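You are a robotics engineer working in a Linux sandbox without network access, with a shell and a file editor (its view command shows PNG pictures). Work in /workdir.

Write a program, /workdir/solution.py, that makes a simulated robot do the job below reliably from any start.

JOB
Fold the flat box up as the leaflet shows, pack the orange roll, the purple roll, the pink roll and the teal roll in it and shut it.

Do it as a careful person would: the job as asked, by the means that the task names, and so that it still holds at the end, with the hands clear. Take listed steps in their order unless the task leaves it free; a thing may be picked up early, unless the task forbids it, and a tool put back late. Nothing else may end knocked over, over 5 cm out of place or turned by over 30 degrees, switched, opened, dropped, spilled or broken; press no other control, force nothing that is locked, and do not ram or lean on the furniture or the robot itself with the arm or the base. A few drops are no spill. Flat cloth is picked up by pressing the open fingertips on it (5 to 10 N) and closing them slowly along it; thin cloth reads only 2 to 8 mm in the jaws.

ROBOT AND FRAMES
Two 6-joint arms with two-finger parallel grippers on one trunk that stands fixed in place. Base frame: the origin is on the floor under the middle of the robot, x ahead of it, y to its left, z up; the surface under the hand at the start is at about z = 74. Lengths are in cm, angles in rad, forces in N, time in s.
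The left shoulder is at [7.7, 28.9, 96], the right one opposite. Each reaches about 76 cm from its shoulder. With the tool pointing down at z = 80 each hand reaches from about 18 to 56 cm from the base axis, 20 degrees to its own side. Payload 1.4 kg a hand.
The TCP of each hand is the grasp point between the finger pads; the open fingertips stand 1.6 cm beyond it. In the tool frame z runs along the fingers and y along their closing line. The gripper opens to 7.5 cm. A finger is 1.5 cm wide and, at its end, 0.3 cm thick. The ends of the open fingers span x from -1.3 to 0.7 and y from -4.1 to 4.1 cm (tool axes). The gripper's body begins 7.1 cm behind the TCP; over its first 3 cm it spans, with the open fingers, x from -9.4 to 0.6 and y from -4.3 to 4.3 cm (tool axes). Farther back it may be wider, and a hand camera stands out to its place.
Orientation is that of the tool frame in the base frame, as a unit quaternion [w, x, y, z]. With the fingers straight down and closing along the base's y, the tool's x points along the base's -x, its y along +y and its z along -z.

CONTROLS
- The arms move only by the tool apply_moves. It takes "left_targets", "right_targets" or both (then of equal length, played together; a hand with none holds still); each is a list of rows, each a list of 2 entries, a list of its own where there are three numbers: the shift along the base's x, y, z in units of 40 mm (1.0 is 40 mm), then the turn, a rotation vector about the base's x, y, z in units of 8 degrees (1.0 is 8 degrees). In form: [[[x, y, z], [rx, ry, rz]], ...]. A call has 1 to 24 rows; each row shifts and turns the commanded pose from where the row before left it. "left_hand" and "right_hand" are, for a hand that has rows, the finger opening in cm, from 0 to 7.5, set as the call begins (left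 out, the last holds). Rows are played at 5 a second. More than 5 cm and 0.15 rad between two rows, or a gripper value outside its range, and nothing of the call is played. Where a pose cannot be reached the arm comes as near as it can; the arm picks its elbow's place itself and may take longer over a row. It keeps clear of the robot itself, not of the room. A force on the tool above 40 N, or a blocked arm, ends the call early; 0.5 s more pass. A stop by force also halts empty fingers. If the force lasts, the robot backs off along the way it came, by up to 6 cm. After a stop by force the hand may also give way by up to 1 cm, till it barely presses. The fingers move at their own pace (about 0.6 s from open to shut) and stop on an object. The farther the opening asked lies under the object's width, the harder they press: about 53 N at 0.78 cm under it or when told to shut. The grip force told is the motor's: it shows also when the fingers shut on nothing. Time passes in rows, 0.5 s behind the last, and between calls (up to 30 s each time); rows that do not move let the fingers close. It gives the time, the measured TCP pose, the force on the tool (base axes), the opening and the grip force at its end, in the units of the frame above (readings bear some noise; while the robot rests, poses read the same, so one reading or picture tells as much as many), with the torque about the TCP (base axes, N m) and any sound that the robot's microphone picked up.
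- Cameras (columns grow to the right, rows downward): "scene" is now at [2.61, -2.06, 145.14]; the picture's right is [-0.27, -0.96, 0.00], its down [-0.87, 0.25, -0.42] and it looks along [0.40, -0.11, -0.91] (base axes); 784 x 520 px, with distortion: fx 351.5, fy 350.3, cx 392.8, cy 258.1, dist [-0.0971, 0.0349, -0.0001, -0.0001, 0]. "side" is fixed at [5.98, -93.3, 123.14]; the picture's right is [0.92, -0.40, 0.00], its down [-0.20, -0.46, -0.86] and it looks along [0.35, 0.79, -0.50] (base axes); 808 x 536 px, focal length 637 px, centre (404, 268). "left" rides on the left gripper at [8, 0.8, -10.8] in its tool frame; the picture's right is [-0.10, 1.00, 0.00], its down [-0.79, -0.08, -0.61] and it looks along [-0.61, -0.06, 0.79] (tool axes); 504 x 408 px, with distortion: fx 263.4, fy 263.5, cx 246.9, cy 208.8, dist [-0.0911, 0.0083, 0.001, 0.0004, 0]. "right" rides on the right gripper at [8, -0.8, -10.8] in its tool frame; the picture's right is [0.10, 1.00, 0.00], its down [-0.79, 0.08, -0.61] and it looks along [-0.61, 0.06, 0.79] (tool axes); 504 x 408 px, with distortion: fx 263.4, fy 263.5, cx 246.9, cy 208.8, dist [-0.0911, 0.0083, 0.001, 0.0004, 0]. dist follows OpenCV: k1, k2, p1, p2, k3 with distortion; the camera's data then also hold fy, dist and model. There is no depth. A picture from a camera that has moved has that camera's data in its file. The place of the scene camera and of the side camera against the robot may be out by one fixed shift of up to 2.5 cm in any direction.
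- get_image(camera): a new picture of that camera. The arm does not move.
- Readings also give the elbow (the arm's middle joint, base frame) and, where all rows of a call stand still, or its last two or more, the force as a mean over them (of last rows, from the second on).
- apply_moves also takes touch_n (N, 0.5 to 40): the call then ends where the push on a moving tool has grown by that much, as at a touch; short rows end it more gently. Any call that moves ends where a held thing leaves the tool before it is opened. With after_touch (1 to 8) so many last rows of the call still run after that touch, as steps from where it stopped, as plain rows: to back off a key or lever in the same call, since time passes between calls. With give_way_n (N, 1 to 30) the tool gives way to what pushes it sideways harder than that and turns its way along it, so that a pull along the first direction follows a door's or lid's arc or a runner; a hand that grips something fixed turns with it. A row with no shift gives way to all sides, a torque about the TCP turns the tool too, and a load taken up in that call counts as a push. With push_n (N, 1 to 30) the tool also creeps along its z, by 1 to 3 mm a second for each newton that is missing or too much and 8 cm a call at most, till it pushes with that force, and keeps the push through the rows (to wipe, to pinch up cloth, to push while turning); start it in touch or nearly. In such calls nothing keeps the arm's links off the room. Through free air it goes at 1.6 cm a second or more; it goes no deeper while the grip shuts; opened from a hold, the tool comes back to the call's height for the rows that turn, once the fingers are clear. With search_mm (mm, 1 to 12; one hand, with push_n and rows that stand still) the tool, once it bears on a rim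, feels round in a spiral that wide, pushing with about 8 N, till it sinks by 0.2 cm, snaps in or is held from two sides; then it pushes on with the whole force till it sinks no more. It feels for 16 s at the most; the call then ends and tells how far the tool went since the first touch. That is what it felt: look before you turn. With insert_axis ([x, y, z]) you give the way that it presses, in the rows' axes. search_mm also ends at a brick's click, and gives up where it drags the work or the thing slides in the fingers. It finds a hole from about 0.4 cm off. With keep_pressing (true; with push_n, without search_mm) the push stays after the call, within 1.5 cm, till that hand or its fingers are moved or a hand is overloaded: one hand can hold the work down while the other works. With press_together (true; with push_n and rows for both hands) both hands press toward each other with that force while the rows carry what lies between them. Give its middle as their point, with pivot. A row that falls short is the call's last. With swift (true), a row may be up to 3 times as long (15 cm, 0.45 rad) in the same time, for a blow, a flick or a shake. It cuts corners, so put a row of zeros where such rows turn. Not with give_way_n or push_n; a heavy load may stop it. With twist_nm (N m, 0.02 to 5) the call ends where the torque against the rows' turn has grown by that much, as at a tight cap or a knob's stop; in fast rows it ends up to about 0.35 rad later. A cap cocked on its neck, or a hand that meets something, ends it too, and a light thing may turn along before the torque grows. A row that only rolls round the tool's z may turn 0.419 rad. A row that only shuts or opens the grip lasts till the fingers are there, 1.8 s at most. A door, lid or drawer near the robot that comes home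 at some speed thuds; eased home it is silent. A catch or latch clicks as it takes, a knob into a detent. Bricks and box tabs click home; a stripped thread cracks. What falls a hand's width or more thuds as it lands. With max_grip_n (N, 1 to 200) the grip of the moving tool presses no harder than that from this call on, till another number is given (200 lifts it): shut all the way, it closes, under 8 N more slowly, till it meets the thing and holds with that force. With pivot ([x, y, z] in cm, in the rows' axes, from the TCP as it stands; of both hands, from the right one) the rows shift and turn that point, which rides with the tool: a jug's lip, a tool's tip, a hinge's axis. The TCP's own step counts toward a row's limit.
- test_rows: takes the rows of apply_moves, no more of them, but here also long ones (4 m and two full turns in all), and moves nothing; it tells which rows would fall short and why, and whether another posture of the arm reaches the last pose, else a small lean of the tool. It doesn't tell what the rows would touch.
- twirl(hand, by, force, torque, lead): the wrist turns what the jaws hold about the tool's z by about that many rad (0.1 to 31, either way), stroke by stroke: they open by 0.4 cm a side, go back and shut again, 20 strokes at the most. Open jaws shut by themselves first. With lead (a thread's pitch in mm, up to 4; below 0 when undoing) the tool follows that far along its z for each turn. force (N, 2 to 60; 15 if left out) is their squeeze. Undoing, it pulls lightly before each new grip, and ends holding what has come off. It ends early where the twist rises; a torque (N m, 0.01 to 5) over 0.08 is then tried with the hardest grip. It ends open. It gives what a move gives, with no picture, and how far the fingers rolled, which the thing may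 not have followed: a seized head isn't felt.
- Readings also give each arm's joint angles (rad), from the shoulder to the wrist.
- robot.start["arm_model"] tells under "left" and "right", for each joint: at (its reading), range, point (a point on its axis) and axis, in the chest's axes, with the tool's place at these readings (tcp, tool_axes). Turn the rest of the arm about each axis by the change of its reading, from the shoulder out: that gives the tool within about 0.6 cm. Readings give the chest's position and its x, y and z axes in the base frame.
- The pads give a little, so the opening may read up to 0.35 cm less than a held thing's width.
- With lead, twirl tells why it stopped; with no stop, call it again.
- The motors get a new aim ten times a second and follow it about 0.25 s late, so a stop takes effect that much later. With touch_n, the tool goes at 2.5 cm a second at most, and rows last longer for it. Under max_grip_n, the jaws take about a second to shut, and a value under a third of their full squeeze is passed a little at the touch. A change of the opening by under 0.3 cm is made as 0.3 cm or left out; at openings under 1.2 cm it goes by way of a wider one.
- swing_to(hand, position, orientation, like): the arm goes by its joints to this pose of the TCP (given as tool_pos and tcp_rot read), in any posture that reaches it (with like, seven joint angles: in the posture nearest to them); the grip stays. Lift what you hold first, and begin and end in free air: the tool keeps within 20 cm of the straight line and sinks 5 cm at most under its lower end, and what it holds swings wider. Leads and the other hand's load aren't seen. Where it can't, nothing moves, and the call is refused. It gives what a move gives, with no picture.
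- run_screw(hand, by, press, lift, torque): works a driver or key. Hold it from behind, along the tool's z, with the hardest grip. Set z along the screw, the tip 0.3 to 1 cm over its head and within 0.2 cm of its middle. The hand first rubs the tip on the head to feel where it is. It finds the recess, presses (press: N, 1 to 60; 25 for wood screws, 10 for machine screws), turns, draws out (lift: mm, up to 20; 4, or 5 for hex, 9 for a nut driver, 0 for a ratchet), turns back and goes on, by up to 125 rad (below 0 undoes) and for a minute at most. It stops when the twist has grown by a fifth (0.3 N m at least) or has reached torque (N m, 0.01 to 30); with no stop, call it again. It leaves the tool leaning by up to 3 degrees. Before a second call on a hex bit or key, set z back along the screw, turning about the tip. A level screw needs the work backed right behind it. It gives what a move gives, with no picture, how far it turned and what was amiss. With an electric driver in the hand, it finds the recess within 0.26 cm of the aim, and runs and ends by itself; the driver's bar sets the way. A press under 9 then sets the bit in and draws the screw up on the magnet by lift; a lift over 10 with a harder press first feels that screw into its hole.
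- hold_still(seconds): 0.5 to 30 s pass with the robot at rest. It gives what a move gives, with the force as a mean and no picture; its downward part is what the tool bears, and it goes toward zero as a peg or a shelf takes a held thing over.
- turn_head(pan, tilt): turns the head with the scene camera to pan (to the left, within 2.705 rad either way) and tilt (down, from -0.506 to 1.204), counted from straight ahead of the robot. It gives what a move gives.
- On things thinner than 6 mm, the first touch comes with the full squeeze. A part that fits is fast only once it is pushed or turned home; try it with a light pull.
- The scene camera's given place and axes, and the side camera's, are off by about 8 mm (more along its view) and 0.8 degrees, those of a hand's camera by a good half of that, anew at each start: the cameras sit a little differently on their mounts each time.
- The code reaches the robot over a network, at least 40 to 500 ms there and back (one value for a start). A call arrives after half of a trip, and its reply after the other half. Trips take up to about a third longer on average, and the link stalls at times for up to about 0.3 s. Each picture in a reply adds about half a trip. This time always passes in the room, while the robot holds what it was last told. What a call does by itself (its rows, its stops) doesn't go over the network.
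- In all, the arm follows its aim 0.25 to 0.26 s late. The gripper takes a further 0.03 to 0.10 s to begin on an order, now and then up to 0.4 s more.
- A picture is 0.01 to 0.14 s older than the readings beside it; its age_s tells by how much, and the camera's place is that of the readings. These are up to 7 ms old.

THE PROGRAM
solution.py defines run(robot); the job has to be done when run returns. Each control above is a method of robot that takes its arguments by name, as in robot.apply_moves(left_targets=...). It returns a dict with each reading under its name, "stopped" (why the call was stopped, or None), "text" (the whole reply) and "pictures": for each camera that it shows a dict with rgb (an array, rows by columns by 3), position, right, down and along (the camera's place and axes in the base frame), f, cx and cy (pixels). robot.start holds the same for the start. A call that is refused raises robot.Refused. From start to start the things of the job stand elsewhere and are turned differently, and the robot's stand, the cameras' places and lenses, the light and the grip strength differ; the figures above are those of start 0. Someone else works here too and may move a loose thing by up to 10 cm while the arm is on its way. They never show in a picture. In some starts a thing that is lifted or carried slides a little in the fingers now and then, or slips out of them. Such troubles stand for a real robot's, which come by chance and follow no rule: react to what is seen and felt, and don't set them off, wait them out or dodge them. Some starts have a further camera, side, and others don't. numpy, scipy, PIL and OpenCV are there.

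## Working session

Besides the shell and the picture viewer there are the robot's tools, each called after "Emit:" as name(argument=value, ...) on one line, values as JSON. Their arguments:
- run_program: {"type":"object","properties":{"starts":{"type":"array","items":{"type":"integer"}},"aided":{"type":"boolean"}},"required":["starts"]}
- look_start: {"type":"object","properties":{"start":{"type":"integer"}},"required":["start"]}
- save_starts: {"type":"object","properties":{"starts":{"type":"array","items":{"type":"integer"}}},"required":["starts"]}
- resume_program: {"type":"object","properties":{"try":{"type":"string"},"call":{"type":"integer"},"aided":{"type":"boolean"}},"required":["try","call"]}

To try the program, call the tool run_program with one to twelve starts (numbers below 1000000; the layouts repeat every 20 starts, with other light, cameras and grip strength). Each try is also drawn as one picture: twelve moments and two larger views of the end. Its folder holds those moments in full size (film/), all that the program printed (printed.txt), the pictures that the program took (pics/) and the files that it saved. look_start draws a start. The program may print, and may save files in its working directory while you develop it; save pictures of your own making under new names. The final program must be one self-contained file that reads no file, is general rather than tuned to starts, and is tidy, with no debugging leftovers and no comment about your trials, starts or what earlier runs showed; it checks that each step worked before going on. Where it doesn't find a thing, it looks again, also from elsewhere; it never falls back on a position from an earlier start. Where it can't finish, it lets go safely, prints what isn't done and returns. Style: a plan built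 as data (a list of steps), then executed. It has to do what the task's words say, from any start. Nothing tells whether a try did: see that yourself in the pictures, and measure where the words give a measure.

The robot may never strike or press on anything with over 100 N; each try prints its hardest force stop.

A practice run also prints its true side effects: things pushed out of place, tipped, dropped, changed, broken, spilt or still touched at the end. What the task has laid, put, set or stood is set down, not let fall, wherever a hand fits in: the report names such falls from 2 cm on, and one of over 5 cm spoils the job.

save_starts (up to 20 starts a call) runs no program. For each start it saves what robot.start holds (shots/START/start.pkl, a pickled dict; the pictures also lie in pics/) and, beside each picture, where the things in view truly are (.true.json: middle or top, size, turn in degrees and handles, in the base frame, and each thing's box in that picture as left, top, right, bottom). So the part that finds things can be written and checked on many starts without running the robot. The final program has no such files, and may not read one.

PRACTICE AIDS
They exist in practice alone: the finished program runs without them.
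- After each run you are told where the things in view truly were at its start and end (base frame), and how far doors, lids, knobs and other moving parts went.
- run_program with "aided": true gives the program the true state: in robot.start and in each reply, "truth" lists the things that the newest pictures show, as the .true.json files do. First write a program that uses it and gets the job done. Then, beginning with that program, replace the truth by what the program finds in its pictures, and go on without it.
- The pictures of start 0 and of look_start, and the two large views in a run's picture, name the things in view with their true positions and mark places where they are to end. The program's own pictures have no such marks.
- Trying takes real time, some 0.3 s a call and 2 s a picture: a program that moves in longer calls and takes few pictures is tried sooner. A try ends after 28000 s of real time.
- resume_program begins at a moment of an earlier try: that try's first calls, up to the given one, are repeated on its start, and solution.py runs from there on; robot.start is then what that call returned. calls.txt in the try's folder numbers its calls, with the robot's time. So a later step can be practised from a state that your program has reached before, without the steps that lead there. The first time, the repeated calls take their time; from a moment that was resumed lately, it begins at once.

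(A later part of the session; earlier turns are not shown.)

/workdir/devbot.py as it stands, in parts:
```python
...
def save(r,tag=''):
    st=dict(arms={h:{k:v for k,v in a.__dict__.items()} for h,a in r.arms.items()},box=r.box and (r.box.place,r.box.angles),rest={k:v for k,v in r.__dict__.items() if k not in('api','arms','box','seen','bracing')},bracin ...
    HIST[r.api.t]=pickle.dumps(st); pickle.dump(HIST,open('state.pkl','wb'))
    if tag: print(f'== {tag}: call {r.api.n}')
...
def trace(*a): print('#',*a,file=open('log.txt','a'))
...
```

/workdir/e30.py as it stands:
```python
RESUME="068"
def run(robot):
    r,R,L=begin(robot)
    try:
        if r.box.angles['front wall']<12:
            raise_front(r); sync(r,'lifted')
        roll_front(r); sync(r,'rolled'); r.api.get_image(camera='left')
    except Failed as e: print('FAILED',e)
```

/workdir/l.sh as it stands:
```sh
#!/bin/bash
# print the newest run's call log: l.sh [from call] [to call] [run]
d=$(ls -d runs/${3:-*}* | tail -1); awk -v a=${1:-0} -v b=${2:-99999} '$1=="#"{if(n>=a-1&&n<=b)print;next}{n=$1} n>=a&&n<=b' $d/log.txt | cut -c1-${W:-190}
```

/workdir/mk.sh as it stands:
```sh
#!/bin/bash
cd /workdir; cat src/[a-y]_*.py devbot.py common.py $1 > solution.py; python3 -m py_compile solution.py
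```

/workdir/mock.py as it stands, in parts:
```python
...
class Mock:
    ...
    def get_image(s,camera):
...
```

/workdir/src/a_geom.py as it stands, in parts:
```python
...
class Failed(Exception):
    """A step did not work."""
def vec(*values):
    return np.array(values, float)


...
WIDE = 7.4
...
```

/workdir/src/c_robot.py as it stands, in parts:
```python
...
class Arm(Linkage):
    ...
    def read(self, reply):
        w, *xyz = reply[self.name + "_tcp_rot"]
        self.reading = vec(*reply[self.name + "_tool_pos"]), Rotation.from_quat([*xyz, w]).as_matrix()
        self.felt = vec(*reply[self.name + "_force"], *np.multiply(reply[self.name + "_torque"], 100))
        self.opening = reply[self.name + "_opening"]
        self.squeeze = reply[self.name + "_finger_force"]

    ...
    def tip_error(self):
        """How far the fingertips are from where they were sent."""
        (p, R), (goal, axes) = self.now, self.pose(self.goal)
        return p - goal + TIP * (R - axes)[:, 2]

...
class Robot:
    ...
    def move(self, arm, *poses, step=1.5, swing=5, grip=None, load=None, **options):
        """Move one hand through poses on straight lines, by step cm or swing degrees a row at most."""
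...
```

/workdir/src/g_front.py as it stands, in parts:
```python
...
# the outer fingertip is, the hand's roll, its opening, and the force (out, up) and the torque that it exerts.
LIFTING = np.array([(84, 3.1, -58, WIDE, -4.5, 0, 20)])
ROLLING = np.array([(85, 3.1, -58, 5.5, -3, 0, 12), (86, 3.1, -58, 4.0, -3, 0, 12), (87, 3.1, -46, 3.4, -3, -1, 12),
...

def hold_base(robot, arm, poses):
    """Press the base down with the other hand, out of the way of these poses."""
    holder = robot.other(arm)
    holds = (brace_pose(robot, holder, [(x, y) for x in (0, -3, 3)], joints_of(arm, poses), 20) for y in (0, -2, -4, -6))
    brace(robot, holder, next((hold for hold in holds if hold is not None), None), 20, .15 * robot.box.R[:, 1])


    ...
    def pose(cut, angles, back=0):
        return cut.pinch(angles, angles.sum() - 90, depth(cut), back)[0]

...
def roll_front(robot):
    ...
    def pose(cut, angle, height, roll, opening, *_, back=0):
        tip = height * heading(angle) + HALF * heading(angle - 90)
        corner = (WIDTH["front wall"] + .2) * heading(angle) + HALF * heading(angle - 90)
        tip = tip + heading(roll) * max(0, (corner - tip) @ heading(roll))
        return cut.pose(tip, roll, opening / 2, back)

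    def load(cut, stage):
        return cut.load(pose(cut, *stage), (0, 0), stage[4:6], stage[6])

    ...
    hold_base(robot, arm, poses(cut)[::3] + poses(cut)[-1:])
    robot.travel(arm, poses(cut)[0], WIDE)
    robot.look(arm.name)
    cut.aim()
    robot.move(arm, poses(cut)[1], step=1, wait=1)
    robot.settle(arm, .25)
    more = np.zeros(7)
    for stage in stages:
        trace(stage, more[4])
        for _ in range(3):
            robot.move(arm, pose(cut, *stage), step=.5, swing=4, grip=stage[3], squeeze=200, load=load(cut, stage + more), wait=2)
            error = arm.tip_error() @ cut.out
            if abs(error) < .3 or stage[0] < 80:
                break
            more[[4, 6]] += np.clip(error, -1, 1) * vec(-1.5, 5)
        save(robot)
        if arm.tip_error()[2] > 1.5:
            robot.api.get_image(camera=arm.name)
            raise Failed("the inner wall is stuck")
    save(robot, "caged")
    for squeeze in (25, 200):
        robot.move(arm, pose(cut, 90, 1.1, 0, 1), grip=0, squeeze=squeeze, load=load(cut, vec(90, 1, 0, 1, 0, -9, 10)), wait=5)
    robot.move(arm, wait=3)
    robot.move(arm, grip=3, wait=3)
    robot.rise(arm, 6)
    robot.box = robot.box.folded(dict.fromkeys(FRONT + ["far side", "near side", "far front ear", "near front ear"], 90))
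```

```bash
cd /workdir && ./l.sh 453 530 071
```

```text
453 land:669 R10 e0.5,0.0,0.2 r0,0,0 F-1,0,2 T-8,4,-1 o0.0g20 | 
454 land:675 R2 e0.4,0.0,0.2 r0,0,0 F-2,1,2 T-3,2,3 o0.0g20 | 
455 land:675 R2 e0.4,0.0,0.2 r0,0,0 F-2,1,2 T-5,2,-2 o0.0g20 | 
456 land:675 R2 e0.5,-0.1,0.2 r0,0,0 F-2,0,2 T-8,3,-2 o0.0g20 | 
457 land:675 R2 e0.5,0.0,0.2 r0,0,0 F-1,1,2 T-3,3,3 o0.0g19 | 
458 land:675 R2 e0.5,0.0,0.4 r0,0,0 F-2,1,3 T-3,4,-3 o0.0g20 | 
459 land:675 R2 e0.6,0.1,0.6 r1,-1,0 F-3,0,2 T-5,3,1 o0.0g20 | 
460 land:675 R2 e0.7,0.3,0.8 r2,-1,0 F-2,0,5 T-5,2,-3 o0.0g19 | 
461 land:675 R2 e0.7,0.3,1.0 r2,-1,0 F-2,0,4 T-5,2,0 o0.0g20 | 
462 brace:1167 R3 e-0.1,0.2,-0.1 r1,0,0 F2,1,3 T5,-16,3 o0.0g20 | ns82 B38.7,-18.4,-7.0
463 brace:1167 R3 e-0.2,0.4,0.0 r1,0,0 F2,2,10 T12,-12,5 o0.0g20 | 
464 brace:1167 R3 e-0.3,0.4,0.1 r1,0,0 F2,1,14 T11,-23,3 o0.0g19 d7/0.31/0.26 | 
465 brace:1167 R3 e-0.2,0.4,0.2 r1,0,0 F3,0,18 T23,-16,-1 o0.0g20 d8/0.35/0.29 | 
466 travel:742 L20 e0.1,-0.1,0.0 r0,0,-1 F0,0,2 T6,0,2 o6.0g0 | 
468 take_edge:1071 L6 e0.2,0.1,-0.1 r0,0,0 F-2,3,1 T6,5,-7 o3.2g0 | 
469 settle:665 L2 e0.5,-0.3,0.3 r0,-1,0 F0,1,-2 T-3,-8,-9 o3.2g0 | 
470 settle:665 L2 e0.4,-0.1,0.2 r0,-1,0 F3,0,-1 T-2,-3,-1 o3.2g0 | 
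471 settle:665 L2 e0.1,0.0,0.0 r0,0,0 F2,0,-2 T-4,-2,-2 o3.2g0 | 
472 land:669 L5 e-0.2,0.3,-0.2 r1,1,0 F-4,4,4 T9,0,-1 o3.2g0 | 
473 land:675 L2 e-0.3,0.3,0.0 r1,1,0 F-4,4,5 T14,8,3 o3.2g0 | 
474 land:675 L2 e-0.2,0.3,0.2 r1,1,0 F-5,5,8 T16,7,1 o3.2g0 | 
475 take_edge:1081 L5 e0.0,0.4,-0.6 r1,1,0 F0,-1,0 T-5,0,-3 o1.3g4 | wt22 iw2
476 recover:638 R3 e-0.2,0.2,-0.1 r0,1,0 F2,1,8 T19,-7,0 o0.0g20 | 
477 recover:638 R3 e-0.2,0.4,0.2 r1,1,0 F1,2,20 T21,-17,-3 o0.0g20 d8/0.34/0.30 | 
478 recover:642 L3 e0.1,0.2,-0.2 r0,0,0 F4,-1,-2 T-2,4,-7 o1.2g1 | fw2
479 take_edge:1081 L4 e0.0,0.0,0.1 r0,0,0 F0,2,-1 T-12,0,-3 o0.4g9 | wt39 iw12
480 take_edge:1081 L4 e0.0,0.6,-0.4 r1,0,0 F0,2,-1 T-12,-3,-6 o0.4g9 | fw5 iw11
481 bend:1293 L3 e0.0,0.0,0.0 r1,0,0 F0,6,0 T6,-7,4 o0.2g59 | wt47 iw13
482 bend:1293 L5 e-0.2,0.1,0.1 r0,0,0 F-3,8,2 T0,-27,23 o0.2g58 | fw10 wt54
483 bend:1293 L5 e-0.4,-0.1,0.0 r0,0,0 F-5,8,2 T3,-12,18 o0.2g59 | wt66 iw12
484 bend:1293 L5 e-0.3,-0.1,0.0 r0,0,0 F-4,9,2 T3,-28,3 o0.2g59 | fw8 wt79 iw10
485 bend:1293 L5 e-0.2,-0.2,0.0 r0,0,0 F-2,10,1 T4,-10,6 o0.2g59 | wt92 iw9
486 bend:1293 L5 e-0.3,-0.5,-0.1 r0,0,-1 F-4,10,2 T7,-7,-6 o0.2g59 | fw6 wt106 iw7
487 bend:1293 L11 e0.3,-0.2,0.4 r0,0,0 F3,-3,-3 T14,11,-1 o0.2g60 | fw14 wt60 iw2
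488 bend:1293 L5 e-0.3,-0.2,0.4 r0,1,0 F-3,5,-3 T4,19,5 o0.2g60 | fs83 ffe75 fw34 wt49 iw-1
489 bend:1293 L5 e-0.5,-0.3,0.3 r0,1,0 F-4,7,-4 T8,9,0 o0.2g59 | fs80 ns81 ffe78 fw48 wt45 iw-2
490 bend:1293 L5 e-0.4,-0.4,0.3 r0,0,-1 F-4,9,-3 T14,1,1 o0.2g59 | fs79 ns79 ffe82 nfe82 fw61 wt41
491 bend:1293 L9 e0.3,-0.1,0.1 r0,0,0 F4,-4,0 T8,30,1 o0.2g59 | ffe75 nfe78 fw21 wt54 iw1
492 raise_front:1303 L4 e0.2,-0.1,0.1 r0,0,0 F2,-2,-1 T3,-2,5 o4.0g0 | 
493 raise_front:1304 L5 e0.1,-0.5,0.1 r0,-1,0 F0,0,-2 T-2,-4,6 o4.0g0 | 
# lifted fs79/86 ns79/83 ffe75/75 nfe78/77 fbe79/79 nbe80/79 fw21/23 wt54/53 slid [-0.6 -1.4 -2.6]
# roll left 0 -10 1
494 travel:742 L11 e-0.1,0.0,-0.1 r1,0,0 F1,0,2 T5,2,5 o7.4g0 | 
496 roll_front:1339 L8 e-0.2,0.0,0.1 r0,0,0 F-3,3,1 T-1,6,-8 o7.4g0 | 
# [ 42.13   3.1  -49.33   7.4   -3.69   2.04  20.  ] 0.0
497 roll_front:1345 L7 e0.2,-0.5,0.4 r-1,-1,0 F4,-1,-4 T13,1,3 o7.4g1 | ffe76 fw47
# [ 63.07   3.1  -53.67   7.4   -4.9    1.25  20.  ] 0.0
498 roll_front:1345 L4 e0.3,-0.3,0.1 r0,-1,0 F3,2,-4 T22,-2,5 o7.4g2 | fs78 ffe81 nfe81 fw61
# [ 84.     3.1  -58.     7.4   -5.47   0.29  20.  ] 0.0
499 roll_front:1345 L4 e0.1,-0.2,0.0 r1,0,0 F1,4,-1 T25,2,8 o7.4g2 | ffe86 nfe87 fw79
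# [ 85.    3.1 -58.    5.5  -3.    0.   12. ] 0.0
500 roll_front:1345 L4 e0.0,-0.9,1.3 r-2,-1,-1 F1,2,3 T13,9,7 o5.5g0 | ffe93 nfe93 fw86 wt53
501 roll_front:1345 L3 e0.0,-0.8,1.3 r-2,-1,-1 F0,1,3 T12,7,2 o5.5g0 | ffe90 nfe90 fw84 wt55
502 roll_front:1345 L3 e0.1,-0.6,1.3 r-2,-1,-1 F0,1,4 T9,4,3 o5.5g0 | ffe89 nfe89 fw83
# [ 86.    3.1 -58.    4.   -3.    0.   12. ] 3.4310901578690323
503 roll_front:1345 L4 e0.2,-0.4,1.4 r-2,-1,-1 F0,2,5 T9,8,5 o4.0g0 | ffe85 nfe85 fw73 wt70
504 roll_front:1345 L3 e0.2,-0.3,1.4 r-2,-1,-1 F-1,1,4 T8,5,6 o4.0g0 | fw72
505 roll_front:1345 L3 e0.2,-0.2,1.4 r-2,-1,-1 F-1,2,6 T2,3,1 o4.0g0 | fw71 wt72
# [ 87.    3.1 -46.    3.4  -3.   -1.   12. ] 4.536219261337534
506 roll_front:1345 L5 e0.2,0.0,1.1 r-1,0,0 F-1,2,3 T-1,2,-4 o3.4g0 | ffe81 nfe81 fw60 wt87 iw2
# [ 88.    3.1 -34.    3.1  -2.5  -2.   12. ] 4.536219261337534
507 roll_front:1345 L5 e-0.1,1.2,0.0 r2,1,1 F-5,4,7 T7,2,0 o3.0g0 | ffe75 nfe78 fw39 wt100 iw3
508 roll_front:1345 L3 e0.0,1.4,-0.2 r3,1,1 F-3,5,6 T12,1,0 o3.0g0 | fs79 fw33 wt104
509 roll_front:1345 L3 e0.0,1.4,-0.2 r3,1,1 F-2,5,6 T19,9,6 o3.0g1 | 
# [ 88.    3.1 -22.    3.1  -2.   -3.   12. ] 0.03621926133753384
510 roll_front:1345 L5 e-0.2,-0.4,0.7 r-1,0,-1 F-4,4,7 T5,2,-3 o3.0g0 | ffe104 nfe105 fw64 wt95
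511 roll_front:1345 L3 e-0.1,-0.3,0.7 r-1,0,-1 F-4,5,7 T6,1,6 o3.0g0 | ffe102 nfe103
# [ 88.    3.1 -10.    3.1  -1.5  -4.   12. ] 0.6542477582948801
512 roll_front:1345 L5 e-0.2,0.5,0.5 r1,0,0 F-4,5,8 T11,2,-4 o3.1g1 | ffe87 nfe88 fw53 wt97
513 roll_front:1345 L3 e-0.3,0.7,0.4 r2,1,0 F-5,7,7 T15,-1,-5 o3.1g1 | ffe83 nfe84 fw50
514 roll_front:1345 L3 e-0.2,0.7,0.4 r2,1,0 F-3,7,7 T21,0,-1 o3.1g1 | 
# [88.   3.   0.   3.1 -1.  -5.  12. ] -2.254538362158672
515 roll_front:1345 L5 e-0.3,-1.4,0.9 r-3,0,-1 F-5,6,8 T10,2,-5 o3.1g0 | fs85 ns85 ffe121 nfe122 fw79 wt94
516 roll_front:1345 L3 e0.1,-1.4,1.0 r-2,-1,0 F0,2,9 T13,2,-1 o3.1g1 | ffe110 nfe113 fw75 wt96
517 roll_front:1345 L3 e-0.1,0.5,0.5 r2,0,0 F-3,6,7 T1,-1,2 o3.1g1 | ffe83 nfe83 fw52 wt101
# [88.   2.4  0.   3.1  0.  -6.   8. ] 0.03795109507133654
518 roll_front:1345 L4 e-0.3,3.3,-2.3 r7,1,1 F0,3,5 T9,-1,-1 o3.1g1 | ns84 ffe75 nfe78 fw0 wt93
519 roll_front:1345 L3 e-0.4,3.6,-2.2 r8,1,1 F-2,7,5 T8,-8,2 o3.1g2 | 
520 roll_front:1345 L3 e-0.1,3.2,-2.2 r7,1,1 F3,3,6 T10,4,3 o3.1g1 | 
# [88.   2.1  0.   2.5  0.  -6.   8. ] -4.462048904928663
521 roll_front:1345 L3 e0.1,3.1,-1.8 r7,0,0 F5,2,1 T21,-8,4 o2.5g3 | wt96 iw2
522 roll_front:1345 L3 e0.2,3.0,-1.7 r7,0,0 F6,2,4 T26,1,7 o2.6g4 d7/0.24/0.16 | 
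523 roll_front:1345 L3 e-0.2,3.3,-1.8 r8,1,0 F1,1,2 T-3,-5,3 o2.5g2 d8/0.30/0.20 | wt92
524 recover:638 R3 e-0.2,0.2,0.0 r0,0,0 F3,-1,10 T-3,19,23 o0.0g19 | fw2 wt91
525 recover:638 R3 e-0.1,0.3,0.4 r0,0,0 F3,-3,25 T-13,31,53 o0.0g20 d8/0.33/0.29 | 
```

```bash
cd /workdir && python3 - <<'E'
s=open('src/g_front.py').read()
a=s.index('LIFTING = '); b=s.index('def hold_base')
s=s[:a]+'''LIFTING = np.array([(84, 3.0, -58, WIDE, -4.5, 0, 20)])
ROLLING = np.array([(86, 2.9, -70, 6.6, -4, 0, 14), (86, 2.9, -70, 3.7, -4, 0, 14), (87, 2.9, -50, 3.5, -3.5, -1, 12),
                    (88, 2.9, -36, 3.2, -2.5, -2, 12), (88, 2.9, -22, 3.1, -2, -4, 12), (88, 2.9, -10, 3.1, -1.5, -6, 12),
                    (88, 2.8, 0, 3.1, -1, -7, 12), (88, 2.4, 0, 3.1, 0, -7, 8), (88, 2.1, 0, 2.5, 0, -6, 8),
                    (89, 1.5, 0, 2.0, 0, -6, 8), (90, 1.2, 0, 1.4, 0, -6, 8)])


'''+s[b:]
s=s.replace("if arm.tip_error()[2] > 1.5:","if arm.tip_error()[2] > 1.5 or abs(error) > 1.5:")
open('src/g_front.py','w').write(s)
E
sed -i 's/RESUME="068"/RESUME="071"/' e30.py; ./mk.sh e30.py && python3 mock.py 18 493
```

```text
roll left 0 -10 1
== caged: call 510
== rolled: call 515
```

Emit:
resume_program(try="071_start18", call=493, aided=true)

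```text
start 18: the program ran to its end; ended at 830 s after 25 calls; force stops 0; side effects: roll box is still touched; roll box roll is still touched; roll box inner is still touched; picture: runs/072_start18/film.png
truly, at the start (base frame, cm): flat box middle [39.5, -10.4, 74.1], turned 173.0 degrees; orange roll middle [35.6, 22.7, 75.5], turned -141.0 degrees; flat box inside top [39.4, -10.5, 74.3], turned 173.0 degrees; purple roll middle [35.4, 14.1, 75.5], turned -106.0 degrees; pink roll middle [44.2, 22.6, 75.5], turned -71.0 degrees; teal roll middle [44.0, 14.0, 75.5], turned -36.0 degrees; flat box right side middle [29.4, -9.2, 74.1], turned to 0.0 degrees (shut 90.0, open 0.0); flat box right front ear middle [30.7, 1.5, 74.1], turned to 0.0 degrees (shut 90.0, open 0.0); label roll tray middle [39.8, 18.4, 74.6], turned -91.0 degrees; flat box right back ear middle [28.2, -19.7, 74.1], turned to 0.0 degrees (shut 90.0, open 0.0); flat box front wall middle [40.7, 0.2, 74.1], turned to -0.0 degrees (shut 90.0, open 0.0); flat box wall top middle [40.9, 2.5, 74.1], turned to 0.0 degrees (shut 90.0, open 0.0); flat box back wall middle [38.2, -20.9, 74.1], turned to -0.0 degrees (shut 90.0, open 0.0); flat box inner wall middle [41.2, 4.7, 74.1], turned to 0.0 degrees (shut 90.0, open 0.0); flat box right lid wing middle [27.9, -30.2, 74.1], turned to 0.0 degrees (shut 90.0, open 0.0); flat box left side middle [49.5, -11.5, 74.1], turned to 0.0 degrees (shut 90.0, open 0.0)
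truly, at the end (base frame, cm): flat box middle [38.7, -18.5, 74.1], turned 173.0 degrees; orange roll middle [35.6, 22.7, 75.5], turned -141.0 degrees; flat box inside top [38.6, -18.7, 74.3], turned 173.0 degrees; purple roll middle [35.4, 14.1, 75.5], turned -106.0 degrees; pink roll middle [44.2, 22.6, 75.5], turned -71.0 degrees; teal roll middle [44.0, 14.0, 75.5], turned -36.0 degrees; flat box inner wall middle [39.6, -11.4, 78.0], turned to 8.3 degrees (shut 90.0, open 0.0); flat box wall top middle [39.9, -9.1, 77.9], turned to 98.1 degrees (shut 90.0, open 0.0); flat box front wall middle [39.8, -9.3, 76.0], turned to 72.8 degrees (shut 90.0, open 0.0); flat box back wall middle [37.3, -29.1, 74.2], turned to 0.1 degrees (shut 90.0, open 0.0); flat box right back ear middle [31.7, -26.4, 76.1], turned to 79.7 degrees (shut 90.0, open 0.0); flat box right front ear middle [34.0, -9.6, 76.1], turned to 90.6 degrees (shut 90.0, open 0.0); flat box left front ear middle [45.4, -11.0, 76.1], turned to 91.6 degrees (shut 90.0, open 0.0); flat box left back ear middle [43.5, -27.9, 76.1], turned to 79.2 degrees (shut 90.0, open 0.0); flat box right side middle [30.6, -17.5, 76.1], turned to 90.1 degrees (shut 90.0, open 0.0); flat box left side middle [46.8, -19.5, 76.1], turned to 90.1 degrees (shut 90.0, open 0.0)
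truly, parts that move: flat box right side turns from 90 (shut) to 0 (open) degrees: 0 at the start, 0 to 90.1 on the way, 90.1 at the end; flat box right front ear turns from 90 (shut) to 0 (open) degrees: 0 at the start, 0 to 102.9 on the way, 90.6 at the end; flat box right back ear turns from 90 (shut) to 0 (open) degrees: 0 at the start, 0 to 79.7 on the way, 79.7 at the end; flat box front wall turns from 90 (shut) to 0 (open) degrees: -0 at the start, -0 to 87.9 on the way, 72.8 at the end; flat box wall top turns from 90 (shut) to 0 (open) degrees: 0 at the start, 0 to 106.1 on the way, 98.1 at the end; flat box back wall turns from 90 (shut) to 0 (open) degrees: -0 at the start, -0 to 0.1 on the way, 0.1 at the end; flat box inner wall turns from 90 (shut) to 0 (open) degrees: 0 at the start, -3.1 to 12.8 on the way, 8.3 at the end; flat box right lid wing turns from 90 (shut) to 0 (open) degrees: 0 at the start, 0 to 0.2 on the way, 0.2 at the end
roll left 0 -10 1
KEY 495 taken 
FAILED the inner wall is stuck
```

```bash
cd /workdir && ./l.sh 494 530 072; ls runs/072_start18/pics | tail -4
```

```text
494 travel:742 L11 e-0.1,0.1,-0.1 r1,0,0 F-1,0,1 T6,3,8 o7.4g0 | fs79 ns79 ffe75 nfe78 fbe79 nbe80 fw21 wt54 B38.7,-18.5,-7.0
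496 roll_front:1339 L8 e-0.1,0.1,0.1 r0,0,0 F-3,2,2 T2,6,-9 o7.4g0 | 
# [ 42.13   3.07 -49.33   7.4   -3.69   2.04  20.  ] 0.0
497 roll_front:1345 L7 e0.3,-0.5,0.3 r-1,-1,0 F4,0,-4 T18,3,3 o7.4g1 | ffe76 fw47
# [ 63.07   3.03 -53.67   7.4   -4.9    1.25  20.  ] 0.0
498 roll_front:1345 L4 e0.2,-0.2,-0.1 r1,-1,0 F2,2,-4 T15,-4,-2 o7.4g2 | fs78 ffe80 nfe80 fw58
# [ 84.     3.   -58.     7.4   -5.47   0.29  20.  ] 0.0
499 roll_front:1345 L4 e0.0,-0.3,0.0 r0,-1,0 F0,4,1 T19,-5,6 o7.4g1 | ffe86 nfe87 fw79
# [ 86.    2.9 -70.    6.6  -4.    0.   14. ] 0.0
500 roll_front:1345 L5 e-0.1,-0.3,-0.1 r1,0,0 F1,2,1 T19,3,5 o6.6g1 | fw82 wt52
# [ 86.    2.9 -70.    3.7  -4.    0.   14. ] 0.0
501 roll_front:1345 L5 e-0.3,-0.8,1.4 r-2,-2,-2 F-3,4,4 T10,6,1 o3.7g0 | ffe95 nfe95 fw88
502 roll_front:1345 L3 e-0.3,-0.7,1.4 r-2,-2,-2 F-3,3,4 T5,5,4 o3.7g0 | ffe94 nfe94
503 roll_front:1345 L3 e-0.2,-0.5,1.4 r-2,-1,-2 F-3,3,4 T5,4,2 o3.7g0 | ffe93 nfe92 fw86
# [ 87.    2.9 -50.    3.5  -3.5  -1.   12. ] 2.9381558499215945
504 roll_front:1345 L7 e0.0,-0.5,1.3 r-2,0,-1 F-2,3,3 T2,2,-2 o3.4g0 | ffe89 nfe89 fw84
505 roll_front:1345 L3 e0.0,-0.5,1.3 r-2,0,-1 F-1,3,4 T3,6,-3 o3.4g0 | 
506 roll_front:1345 L3 e0.0,-0.4,1.3 r-2,0,-1 F-2,3,4 T0,7,-3 o3.4g0 | ffe88 nfe88 fw82
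# [ 88.    2.9 -36.    3.2  -2.5  -2.   12. ] 5.0302339415334965
507 roll_front:1345 L6 e-0.1,1.1,0.4 r1,2,1 F-3,6,7 T4,2,-4 o3.1g0 | ffe80 nfe81 fw59 wt85 iw2
508 roll_front:1345 L3 e-0.1,1.3,0.2 r2,2,1 F-4,7,8 T7,7,-1 o3.1g0 | ffe78 nfe79 fw54 wt90
509 roll_front:1345 L3 e-0.2,1.3,0.3 r2,2,1 F-4,8,9 T17,8,3 o3.1g0 | 
# [ 88.    2.9 -22.    3.1  -2.   -4.   12. ] 0.5302339415334965
510 roll_front:1345 L6 e-0.3,-0.5,1.0 r-2,1,-1 F-4,5,9 T4,6,5 o3.1g0 | ffe98 nfe98 fw82 wt73
511 roll_front:1345 L3 e-0.2,-0.5,1.0 r-1,1,-1 F-3,5,9 T1,9,-2 o3.1g0 | 
512 roll_front:1345 L3 e-0.2,-0.5,1.0 r-1,1,-1 F-4,4,9 T1,2,0 o3.1g0 | 
# [ 88.    2.9 -10.    3.1  -1.5  -6.   12. ] 2.649920290168994
513 roll_front:1345 L5 e-0.1,-0.6,1.1 r-2,1,0 F-3,2,11 T-7,-1,-11 o3.1g0 | fs82 ns82 ffe104 nfe103 fw83 wt80 iw6
514 roll_front:1345 L3 e0.0,-0.1,0.9 r-1,0,0 F-3,3,9 T-9,0,-9 o3.1g0 d6/0.18/0.08 | fs83 ns83 ffe100 nfe99 fw79 wt84
# [88.   2.8  0.   3.1 -1.  -7.  12. ] 3.543468239702813
515 roll_front:1345 L5 e0.1,0.0,1.1 r-1,1,0 F-2,1,12 T-5,8,-12 o3.1g0 d6/0.18/0.09 | fs90 ns90 ffe92 nfe92 fw73 wt98 iw8
# [88.   2.4  0.   3.1  0.  -7.   8. ] 3.543468239702813
516 roll_front:1345 L3 e0.7,-0.5,2.1 r-2,-1,0 F3,-4,18 T4,11,-13 o3.1g1 d8/0.22/0.11 | 
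517 roll_front:1345 L3 e0.2,-0.1,1.6 r-1,0,0 F-2,-1,15 T-6,8,-11 o3.1g0 d8/0.24/0.11 | nfe91
555_left.json
555_left.png
579_left.json
579_left.png
```

```bash
cd /workdir && python3 - <<'E'
s=open('src/g_front.py').read()
a=s.index('LIFTING = '); b=s.index('def hold_base')
s=s[:a]+'''LIFTING = np.array([(84, 2.9, -58, WIDE, -4.5, 0, 20)])
ROLLING = np.array([(86, 2.7, -66, 6.6, -4, -1, 14), (86, 2.7, -66, 5.8, -4, -1, 14), (86, 2.7, -66, 5.0, -4, -1, 14),
                    (86, 2.7, -64, 4.3, -4, -1, 14), (87, 2.7, -52, 3.7, -3.5, -1.5, 12),
                    (88, 2.7, -38, 3.3, -2.5, -2, 12), (88, 2.7, -24, 3.1, -2, -4, 12), (88, 2.7, -12, 3.1, -1.5, -6, 12),
                    (88, 2.7, 0, 3.1, -1, -7, 12), (88, 2.4, 0, 3.1, 0, -7, 8), (88, 2.1, 0, 2.5, 0, -6, 8),
                    (89, 1.5, 0, 2.0, 0, -6, 8), (90, 1.2, 0, 1.4, 0, -6, 8)])


'''+s[b:]
open('src/g_front.py','w').write(s)
E
./mk.sh e30.py && python3 mock.py 18 493
```

```text
roll left 0 -10 1
== caged: call 512
== rolled: call 517
```

Emit:
resume_program(try="071_start18", call=493, aided=true)

```text
start 18: the program ran to its end; ended at 824 s after 21 calls; force stops 0; side effects: roll box is still touched; roll box inner is still touched; picture: runs/073_start18/film.png
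truly, at the start (base frame, cm): flat box middle [39.5, -10.4, 74.1], turned 173.0 degrees; orange roll middle [35.6, 22.7, 75.5], turned -141.0 degrees; flat box inside top [39.4, -10.5, 74.3], turned 173.0 degrees; purple roll middle [35.4, 14.1, 75.5], turned -106.0 degrees; pink roll middle [44.2, 22.6, 75.5], turned -71.0 degrees; teal roll middle [44.0, 14.0, 75.5], turned -36.0 degrees; flat box right side middle [29.4, -9.2, 74.1], turned to 0.0 degrees (shut 90.0, open 0.0); flat box right front ear middle [30.7, 1.5, 74.1], turned to 0.0 degrees (shut 90.0, open 0.0); label roll tray middle [39.8, 18.4, 74.6], turned -91.0 degrees; flat box right back ear middle [28.2, -19.7, 74.1], turned to 0.0 degrees (shut 90.0, open 0.0); flat box front wall middle [40.7, 0.2, 74.1], turned to -0.0 degrees (shut 90.0, open 0.0); flat box wall top middle [40.9, 2.5, 74.1], turned to 0.0 degrees (shut 90.0, open 0.0); flat box back wall middle [38.2, -20.9, 74.1], turned to -0.0 degrees (shut 90.0, open 0.0); flat box inner wall middle [41.2, 4.7, 74.1], turned to 0.0 degrees (shut 90.0, open 0.0); flat box right lid wing middle [27.9, -30.2, 74.1], turned to 0.0 degrees (shut 90.0, open 0.0); flat box left side middle [49.5, -11.5, 74.1], turned to 0.0 degrees (shut 90.0, open 0.0)
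truly, at the end (base frame, cm): flat box middle [38.7, -18.5, 74.1], turned 173.0 degrees; flat box inside top [38.7, -18.7, 74.3], turned 173.0 degrees; purple roll middle [35.4, 14.1, 75.5], turned -106.0 degrees; pink roll middle [44.2, 22.6, 75.5], turned -71.0 degrees; teal roll middle [44.0, 14.0, 75.5], turned -36.0 degrees; flat box wall top middle [39.7, -10.3, 78.2], turned to 64.6 degrees (shut 90.0, open 0.0); flat box inner wall middle [39.4, -12.5, 78.0], turned to 32.7 degrees (shut 90.0, open 0.0); flat box front wall middle [39.8, -10.0, 76.1], turned to 91.4 degrees (shut 90.0, open 0.0); flat box back wall middle [37.3, -29.0, 74.1], turned to 0.0 degrees (shut 90.0, open 0.0); flat box right back ear middle [31.5, -26.4, 76.3], turned to 79.7 degrees (shut 90.0, open 0.0); flat box right front ear middle [33.7, -10.0, 76.3], turned to 101.9 degrees (shut 90.0, open 0.0); flat box left front ear middle [45.6, -11.5, 76.3], turned to 101.9 degrees (shut 90.0, open 0.0); flat box left back ear middle [43.7, -27.9, 76.3], turned to 79.2 degrees (shut 90.0, open 0.0); flat box right side middle [30.4, -17.5, 76.1], turned to 84.3 degrees (shut 90.0, open 0.0); flat box left side middle [47.0, -19.6, 76.1], turned to 84.3 degrees (shut 90.0, open 0.0); flat box lid middle [36.1, -39.1, 74.2], turned to -0.0 degrees (shut 90.0, open 0.0)
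truly, parts that move: flat box right side turns from 90 (shut) to 0 (open) degrees: 0 at the start, 0 to 84.3 on the way, 84.3 at the end; flat box right front ear turns from 90 (shut) to 0 (open) degrees: 0 at the start, 0 to 103.2 on the way, 101.9 at the end; flat box right back ear turns from 90 (shut) to 0 (open) degrees: 0 at the start, 0 to 79.7 on the way, 79.7 at the end; flat box front wall turns from 90 (shut) to 0 (open) degrees: -0 at the start, -0 to 92.2 on the way, 91.4 at the end; flat box wall top turns from 90 (shut) to 0 (open) degrees: 0 at the start, 0 to 64.6 on the way, 64.6 at the end; flat box back wall turns from 90 (shut) to 0 (open) degrees: -0 at the start, -0 to -0 on the way, 0 at the end; flat box inner wall turns from 90 (shut) to 0 (open) degrees: 0 at the start, 0 to 32.7 on the way, 32.7 at the end; flat box right lid wing turns from 90 (shut) to 0 (open) degrees: 0 at the start, 0 to 0 on the way, 0 at the end
roll left 0 -10 1
KEY 495 taken 
FAILED the inner wall is stuck
```

```bash
cd /workdir && ./l.sh 499 540 | grep -v '^#'
```

```text
499 roll_front:1346 L4 e0.2,-0.3,0.2 r0,-1,0 F0,4,2 T20,-4,7 o7.4g1 | ffe87 nfe87 fw80
500 roll_front:1346 L4 e-0.2,-0.2,-0.4 r1,0,0 F2,2,1 T16,0,2 o6.6g1 | wt52
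501 roll_front:1346 L3 e-0.3,-0.3,-0.2 r0,0,0 F0,3,2 T17,2,1 o5.8g1 | fw82
502 roll_front:1346 L3 e-0.3,-0.3,-0.2 r1,0,0 F0,2,1 T11,7,6 o5.0g1 | 
503 roll_front:1346 L3 e-0.3,-0.2,-0.4 r1,0,0 F0,2,2 T14,5,4 o5.0g1 | fw79
504 roll_front:1346 L3 e-0.2,-0.2,-0.3 r0,0,0 F-1,4,-2 T0,-1,-5 o4.2g1 | 
505 roll_front:1346 L5 e-0.2,-0.4,0.0 r-1,0,-1 F0,2,-1 T-6,1,3 o3.6g0 | ffe92 nfe92 fw85 wt57 iw3
506 roll_front:1346 L3 e-0.2,-0.4,-0.1 r-1,0,-1 F0,2,-2 T-8,3,-2 o3.6g0 | 
507 roll_front:1346 L3 e-0.2,-0.3,-0.1 r0,0,-1 F-1,0,-2 T-7,0,-4 o3.7g1 | wt58
508 roll_front:1346 L6 e-0.3,-0.1,0.1 r-1,1,-1 F-2,3,4 T-12,3,1 o3.3g0 | fs80 ffe99 nfe99 fw90 iw5
509 roll_front:1346 L6 e-0.4,0.0,0.4 r-1,1,0 F-4,4,6 T-19,7,-1 o3.3g1 | fs81 ns81 ffe103 nfe103 fw92 wt61 iw8
510 roll_front:1346 L5 e-0.5,0.2,0.9 r-1,2,0 F-4,5,11 T-21,6,-6 o3.3g0 | wt62 iw14
511 roll_front:1346 L5 e-0.4,0.1,1.3 r-1,1,0 F-4,5,12 T-23,10,-12 o3.3g0 | fs82 ns82 ffe102 nfe102 wt61 iw29
512 roll_front:1346 L3 e0.3,-0.5,2.0 r-2,0,0 F2,-1,17 T-24,10,-5 o3.3g0 d7/0.17/0.10 | wt62 iw31
513 roll_front:1346 L3 e0.1,0.0,1.6 r-1,1,0 F-1,1,14 T-24,7,-5 o3.3g1 d8/0.19/0.11 | fs84 ns84 wt64 iw33
```

```bash
cd /workdir && ./l.sh 503 560 068 | grep -v '^#' | cut -c1-150; echo; ./l.sh 520 560 069 | grep -v '^#' | cut -c1-150 | tail -14
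```

```text
503 travel:737 L22 e0.2,0.1,-0.3 r0,0,0 F-1,0,2 T9,6,3 o7.4g0 | 
505 roll_front:1330 L8 e0.2,0.0,0.0 r0,0,0 F-2,3,1 T0,5,-6 o7.4g0 | 
506 roll_front:1336 L6 e0.4,-0.5,0.2 r-1,-1,0 F-1,3,-4 T1,-6,1 o7.4g2 | fw40
507 roll_front:1336 L5 e0.5,-0.1,-0.1 r-1,-1,0 F0,5,-4 T4,-6,-4 o7.4g2 | fs78 ns80 ffe78 nfe80 fw54
508 roll_front:1336 L5 e0.2,-0.4,-0.1 r-1,-1,-1 F-3,6,-2 T4,-11,-6 o7.4g2 | ffe87 nfe88 fw82
509 roll_front:1336 L3 e0.2,-0.5,-0.1 r-1,-1,-1 F-3,5,-1 T5,-12,-6 o7.4g2 | 
510 roll_front:1336 L3 e0.3,-0.5,0.0 r-1,-1,-1 F-2,5,0 T6,-6,-5 o7.4g2 | fw83
511 roll_front:1336 L4 e0.5,0.2,-0.4 r0,0,0 F1,1,1 T11,-3,0 o6.4g0 | ffe84 nfe85 fw71
512 roll_front:1336 L3 e0.4,0.1,-0.2 r0,0,0 F1,1,2 T13,2,5 o5.5g0 | ns79 fw74
513 roll_front:1336 L3 e0.3,0.1,-0.1 r0,-1,0 F1,1,1 T13,8,7 o4.8g0 | 
514 roll_front:1336 L3 e0.4,0.1,0.0 r0,-1,0 F1,1,2 T12,5,5 o4.0g1 | ffe86 nfe86 fw76
515 roll_front:1336 L3 e0.3,0.2,0.0 r0,0,0 F-2,3,0 T-2,-3,-1 o3.4g0 | fw74 wt20
516 roll_front:1336 L5 e0.2,0.4,-0.5 r1,0,0 F-2,3,2 T-8,0,1 o3.0g0 | fw75 wt25 iw79
517 roll_front:1336 L3 e0.2,0.4,-0.5 r1,0,0 F-3,4,3 T-4,-1,1 o3.0g0 | 
518 roll_front:1336 L3 e0.1,0.3,-0.5 r1,0,0 F-4,5,2 T-5,0,-2 o3.1g0 | fw74
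519 roll_front:1336 L5 e0.1,-0.1,-0.4 r0,0,-1 F-4,4,3 T-7,-1,-3 o3.1g0 | ffe87 nfe88 fw82 wt26 iw81
520 roll_front:1336 L5 e0.1,-0.1,-0.3 r0,0,-1 F-2,4,3 T-8,1,-8 o3.1g0 | fs80 ffe89 nfe89 fw86 iw88
521 roll_front:1336 L5 e0.1,-0.2,-0.4 r-1,1,0 F-5,5,5 T-13,5,-2 o3.1g0 | ns80 fw88 wt29 iw96
522 roll_front:1336 L4 e0.5,-0.8,-0.1 r-2,-1,0 F1,-1,8 T-12,11,-5 o3.1g1 | fs81 nfe90 wt30 iw101
523 roll_front:1336 L3 e0.3,-0.4,-0.5 r-1,0,0 F-2,1,8 T-17,4,-4 o3.1g0 | ns82 wt31 iw103
524 roll_front:1336 L3 e0.5,-0.3,-0.7 r-1,0,0 F-1,0,7 T-17,3,0 o3.1g1 | fs82 wt33 iw104
525 roll_front:1336 L4 e0.6,-0.5,-0.2 r-2,-1,0 F1,-4,4 T-9,3,5 o2.6g4 | ns83 iw108
526 roll_front:1336 L3 e0.7,-0.5,-0.2 r-2,-1,0 F3,-5,3 T-8,8,5 o2.6g3 | fs83
527 roll_front:1336 L3 e0.7,-0.5,-0.2 r-2,-1,0 F1,-2,2 T0,-2,-1 o2.6g1 | wt34 iw110
528 roll_front:1336 L3 e0.2,0.0,-0.5 r0,0,1 F-1,-2,4 T-15,6,-3 o2.6g2 | fw89 iw111
529 roll_front:1336 L3 e0.0,0.0,-0.2 r0,0,1 F-4,-1,3 T-8,-4,1 o2.1g7 | fs85 ns85 wt38 iw115 B38.7,-18.4,-7.0
530 roll_front:1336 L3 e0.2,-0.1,0.0 r0,-1,0 F-1,-4,3 T-12,0,8 o1.4g8 | fs86 ns86 ffe90 fw90 wt43 iw121
531 roll_front:1346 L6 e0.1,0.1,0.0 r0,-1,0 F-3,-2,7 T-12,-7,0 o1.0g10 d6/0.21/0.10 | wt55
532 roll_front:1346 L6 e0.2,0.1,0.1 r0,-1,0 F-1,-3,8 T2,-15,-2 o0.8g22 d6/0.21/0.10 | fs87 ns87 wt58
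533 roll_front:1346 L6 e0.1,0.1,0.1 r0,-1,0 F-3,-4,8 T2,-28,-3 o0.8g59 d6/0.21/0.10 | 
535 roll_front:1349 L4 e0.5,0.0,0.3 r0,-1,0 F1,-1,-1 T9,-12,8 o0.8g59 | 
536 roll_front:1350 L4 e0.3,-0.3,0.6 r-1,-1,0 F-2,1,0 T-3,-4,-2 o3.0g1 | fw87 wt46 iw103
537 rise:674 L6 e0.2,0.2,-0.1 r0,0,0 F1,-1,-2 T-3,-1,3 o3.0g0 | fs85 ns83 ffe83 nfe82 fw52 wt32 iw70
538 let_go:1171 R3 e4.9,3.4,4.5 r12,-10,0 F-3,-2,-2 T-38,-10,13 o0.0g46 d7/0.25/0.32 | fs87 ffe86 nfe89 fw63 wt37 iw79 B44.2,-16.1,-8.0
539 rise:674 R5 e5.4,3.2,1.7 r11,-9,-1 F-1,-1,-12 T-52,-31,9 o0.0g45 | fs91 ffe88 nfe97 fbe79 fw68 bw-1 B44.8,-16.2,-7.0

521 roll_front:1340 L3 e0.4,0.0,-0.3 r-1,0,0 F-2,0,9 T-18,6,-1 o3.1g1 | ns82 wt33 iw104
522 roll_front:1340 L3 e0.8,-0.6,0.0 r-2,-1,0 F2,-6,4 T-7,-1,7 o2.6g3 | iw107
523 roll_front:1340 L3 e0.6,-0.4,-0.1 r-1,-1,0 F-1,1,1 T-5,-7,3 o2.5g1 | ns83 wt34 iw108
524 recover:638 R3 e0.0,0.0,-0.1 r0,0,0 F0,3,7 T14,-14,0 o0.0g45 | 
525 recover:638 R3 e0.4,0.2,0.4 r0,-1,0 F1,3,21 T25,-20,6 o0.0g45 d9/0.34/0.27 | 
526 recover:642 L3 e0.7,-0.5,-0.1 r-1,-1,0 F2,-5,8 T-13,6,1 o2.5g2 | fs84 iw111
527 roll_front:1340 L3 e0.5,-0.3,-0.6 r-1,-1,0 F0,-4,7 T-16,0,-2 o2.5g2 | ns84 wt39 iw112
528 roll_front:1349 L6 e0.8,-1.0,-0.6 r-2,-2,0 F4,-5,1 T-1,-1,5 o2.0g5 | fs85 fw89 wt41 iw115
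529 roll_front:1353 L4 e0.4,-0.7,-1.1 r-1,-1,0 F0,-2,10 T-8,-1,2 o1.5g6 d7/0.19/0.09 | fs86 ns86 fw90 wt47 iw122
530 roll_front:1353 L4 e0.4,-0.9,-0.9 r-1,-1,0 F0,-2,21 T1,0,-2 o1.3g9 d11/0.27/0.13 | nfe90 wt50 iw122
531 roll_front:1353 L4 e0.6,-1.0,-0.2 r-2,-1,0 F1,-2,26 T-1,0,-2 o1.3g8 d13/0.31/0.17 | 
532 roll_front:1353 L6 e0.1,-0.5,-1.7 r-1,0,0 F-2,3,2 T-10,-8,0 o1.3g16 | 
533 recover:638 R3 e0.3,0.0,0.1 r0,-1,0 F2,2,10 T7,-1,-10 o0.0g46 | 
534 recover:638 R3 e0.1,0.2,0.3 r0,-1,0 F2,3,20 T28,-6,5 o0.0g46 d9/0.35/0.27 | 
```

```bash
cd /workdir && python3 - <<'E'
s=open('src/g_front.py').read()
a=s.index('ROLLING = '); b=s.index('def hold_base')
s=s[:a]+'''ROLLING = np.array([(86, 2.7, -66, 6.6, -4, -1, 14), (86, 2.7, -66, 5.8, -4, -1, 14), (86, 2.7, -66, 5.0, -4, -1, 14),
                    (86, 2.7, -64, 4.3, -4, -1, 14), (86, 2.7, -52, 3.7, -3.5, -1.5, 12),
                    (86, 2.7, -38, 3.4, -2.5, -3, 12), (86, 2.7, -26, 3.3, -2, -6, 12), (86, 2.7, -16, 3.2, -1.5, -9, 12),
                    (87, 2.6, -6, 3.1, -1, -12, 12), (88, 2.4, 0, 2.8, 0, -12, 8), (88, 2.0, 0, 2.4, 0, -10, 8),
                    (89, 1.5, 0, 2.0, 0, -8, 8), (90, 1.2, 0, 1.4, 0, -6, 8)])


'''+s[b:]
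a=s.index('        trace(stage, more[4])'); b=s.index('    save(robot, "caged")')
s=s[:a]+'''        for _ in range(5):
            trace(stage, more[4:6])
            robot.move(arm, pose(cut, *stage), step=.5, swing=4, grip=stage[3], squeeze=200, load=load(cut, stage + more), wait=1)
            error = vec(arm.tip_error() @ cut.out, arm.tip_error()[2])
            if np.abs(error).max() < .35 or stage[0] < 80:
                break
            more[4:] += np.clip(error[[0, 1, 0]], -1, 1) * vec(-1.5, -2.5, 5)
            more[5] = max(more[5], -24 - stage[5])
        save(robot)
        if np.abs(error).max() > 1.5:
            robot.api.get_image(camera=arm.name)
            raise Failed("the inner wall is stuck")
'''+s[b:]
open('src/g_front.py','w').write(s)
E
./mk.sh e30.py && python3 mock.py 18 493
```

```text
roll left 0 -10 1
== caged: call 512
== rolled: call 517
```

Emit:
resume_program(try="071_start18", call=493, aided=true)

```text
start 18: the program ran to its end; ended at 825 s after 25 calls; force stops 0; side effects: roll box is still touched; roll box inner is still touched; picture: runs/074_start18/film.png
truly, at the start (base frame, cm): flat box middle [39.5, -10.4, 74.1], turned 173.0 degrees; orange roll middle [35.6, 22.7, 75.5], turned -141.0 degrees; flat box inside top [39.4, -10.5, 74.3], turned 173.0 degrees; purple roll middle [35.4, 14.1, 75.5], turned -106.0 degrees; pink roll middle [44.2, 22.6, 75.5], turned -71.0 degrees; teal roll middle [44.0, 14.0, 75.5], turned -36.0 degrees; flat box right side middle [29.4, -9.2, 74.1], turned to 0.0 degrees (shut 90.0, open 0.0); flat box right front ear middle [30.7, 1.5, 74.1], turned to 0.0 degrees (shut 90.0, open 0.0); label roll tray middle [39.8, 18.4, 74.6], turned -91.0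 degrees; flat box right back ear middle [28.2, -19.7, 74.1], turned to 0.0 degrees (shut 90.0, open 0.0); flat box front wall middle [40.7, 0.2, 74.1], turned to -0.0 degrees (shut 90.0, open 0.0); flat box wall top middle [40.9, 2.5, 74.1], turned to 0.0 degrees (shut 90.0, open 0.0); flat box back wall middle [38.2, -20.9, 74.1], turned to -0.0 degrees (shut 90.0, open 0.0); flat box inner wall middle [41.2, 4.7, 74.1], turned to 0.0 degrees (shut 90.0, open 0.0); flat box right lid wing middle [27.9, -30.2, 74.1], turned to 0.0 degrees (shut 90.0, open 0.0); flat box left side middle [49.5, -11.5, 74.1], turned to 0.0 degrees (shut 90.0, open 0.0)
truly, at the end (base frame, cm): flat box middle [38.7, -18.5, 74.1], turned 173.0 degrees; flat box inside top [38.7, -18.7, 74.3], turned 173.0 degrees; purple roll middle [35.4, 14.1, 75.5], turned -106.0 degrees; pink roll middle [44.2, 22.6, 75.5], turned -71.0 degrees; teal roll middle [44.0, 14.0, 75.5], turned -36.0 degrees; flat box inner wall middle [39.6, -11.5, 76.4], turned to 51.7 degrees (shut 90.0, open 0.0); flat box front wall middle [39.8, -9.8, 76.1], turned to 88.0 degrees (shut 90.0, open 0.0); flat box wall top middle [39.7, -10.1, 78.0], turned to 97.0 degrees (shut 90.0, open 0.0); flat box right front ear middle [34.1, -9.5, 76.1], turned to 89.4 degrees (shut 90.0, open 0.0); flat box back wall middle [37.3, -29.0, 74.2], turned to 0.0 degrees (shut 90.0, open 0.0); flat box right back ear middle [31.7, -26.4, 76.1], turned to 79.7 degrees (shut 90.0, open 0.0); flat box left front ear middle [45.4, -10.9, 76.1], turned to 89.4 degrees (shut 90.0, open 0.0); flat box left back ear middle [43.5, -27.9, 76.1], turned to 79.2 degrees (shut 90.0, open 0.0); flat box right side middle [30.6, -17.5,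 76.1], turned to 90.3 degrees (shut 90.0, open 0.0); flat box left side middle [46.8, -19.5, 76.1], turned to 90.4 degrees (shut 90.0, open 0.0); flat box lid middle [36.1, -39.0, 74.2], turned to -0.0 degrees (shut 90.0, open 0.0)
truly, parts that move: flat box right side turns from 90 (shut) to 0 (open) degrees: 0 at the start, 0 to 90.4 on the way, 90.3 at the end; flat box right front ear turns from 90 (shut) to 0 (open) degrees: 0 at the start, 0 to 103.1 on the way, 89.4 at the end; flat box right back ear turns from 90 (shut) to 0 (open) degrees: 0 at the start, 0 to 79.7 on the way, 79.7 at the end; flat box front wall turns from 90 (shut) to 0 (open) degrees: -0 at the start, -0 to 92.2 on the way, 88 at the end; flat box wall top turns from 90 (shut) to 0 (open) degrees: 0 at the start, 0 to 97.3 on the way, 97 at the end; flat box back wall turns from 90 (shut) to 0 (open) degrees: -0 at the start, -0 to -0 on the way, 0 at the end; flat box inner wall turns from 90 (shut) to 0 (open) degrees: 0 at the start, 0 to 60 on the way, 51.7 at the end; flat box right lid wing turns from 90 (shut) to 0 (open) degrees: 0 at the start, 0 to 0 on the way, 0 at the end
roll left 0 -10 1
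KEY 495 taken 
FAILED the inner wall is stuck
```

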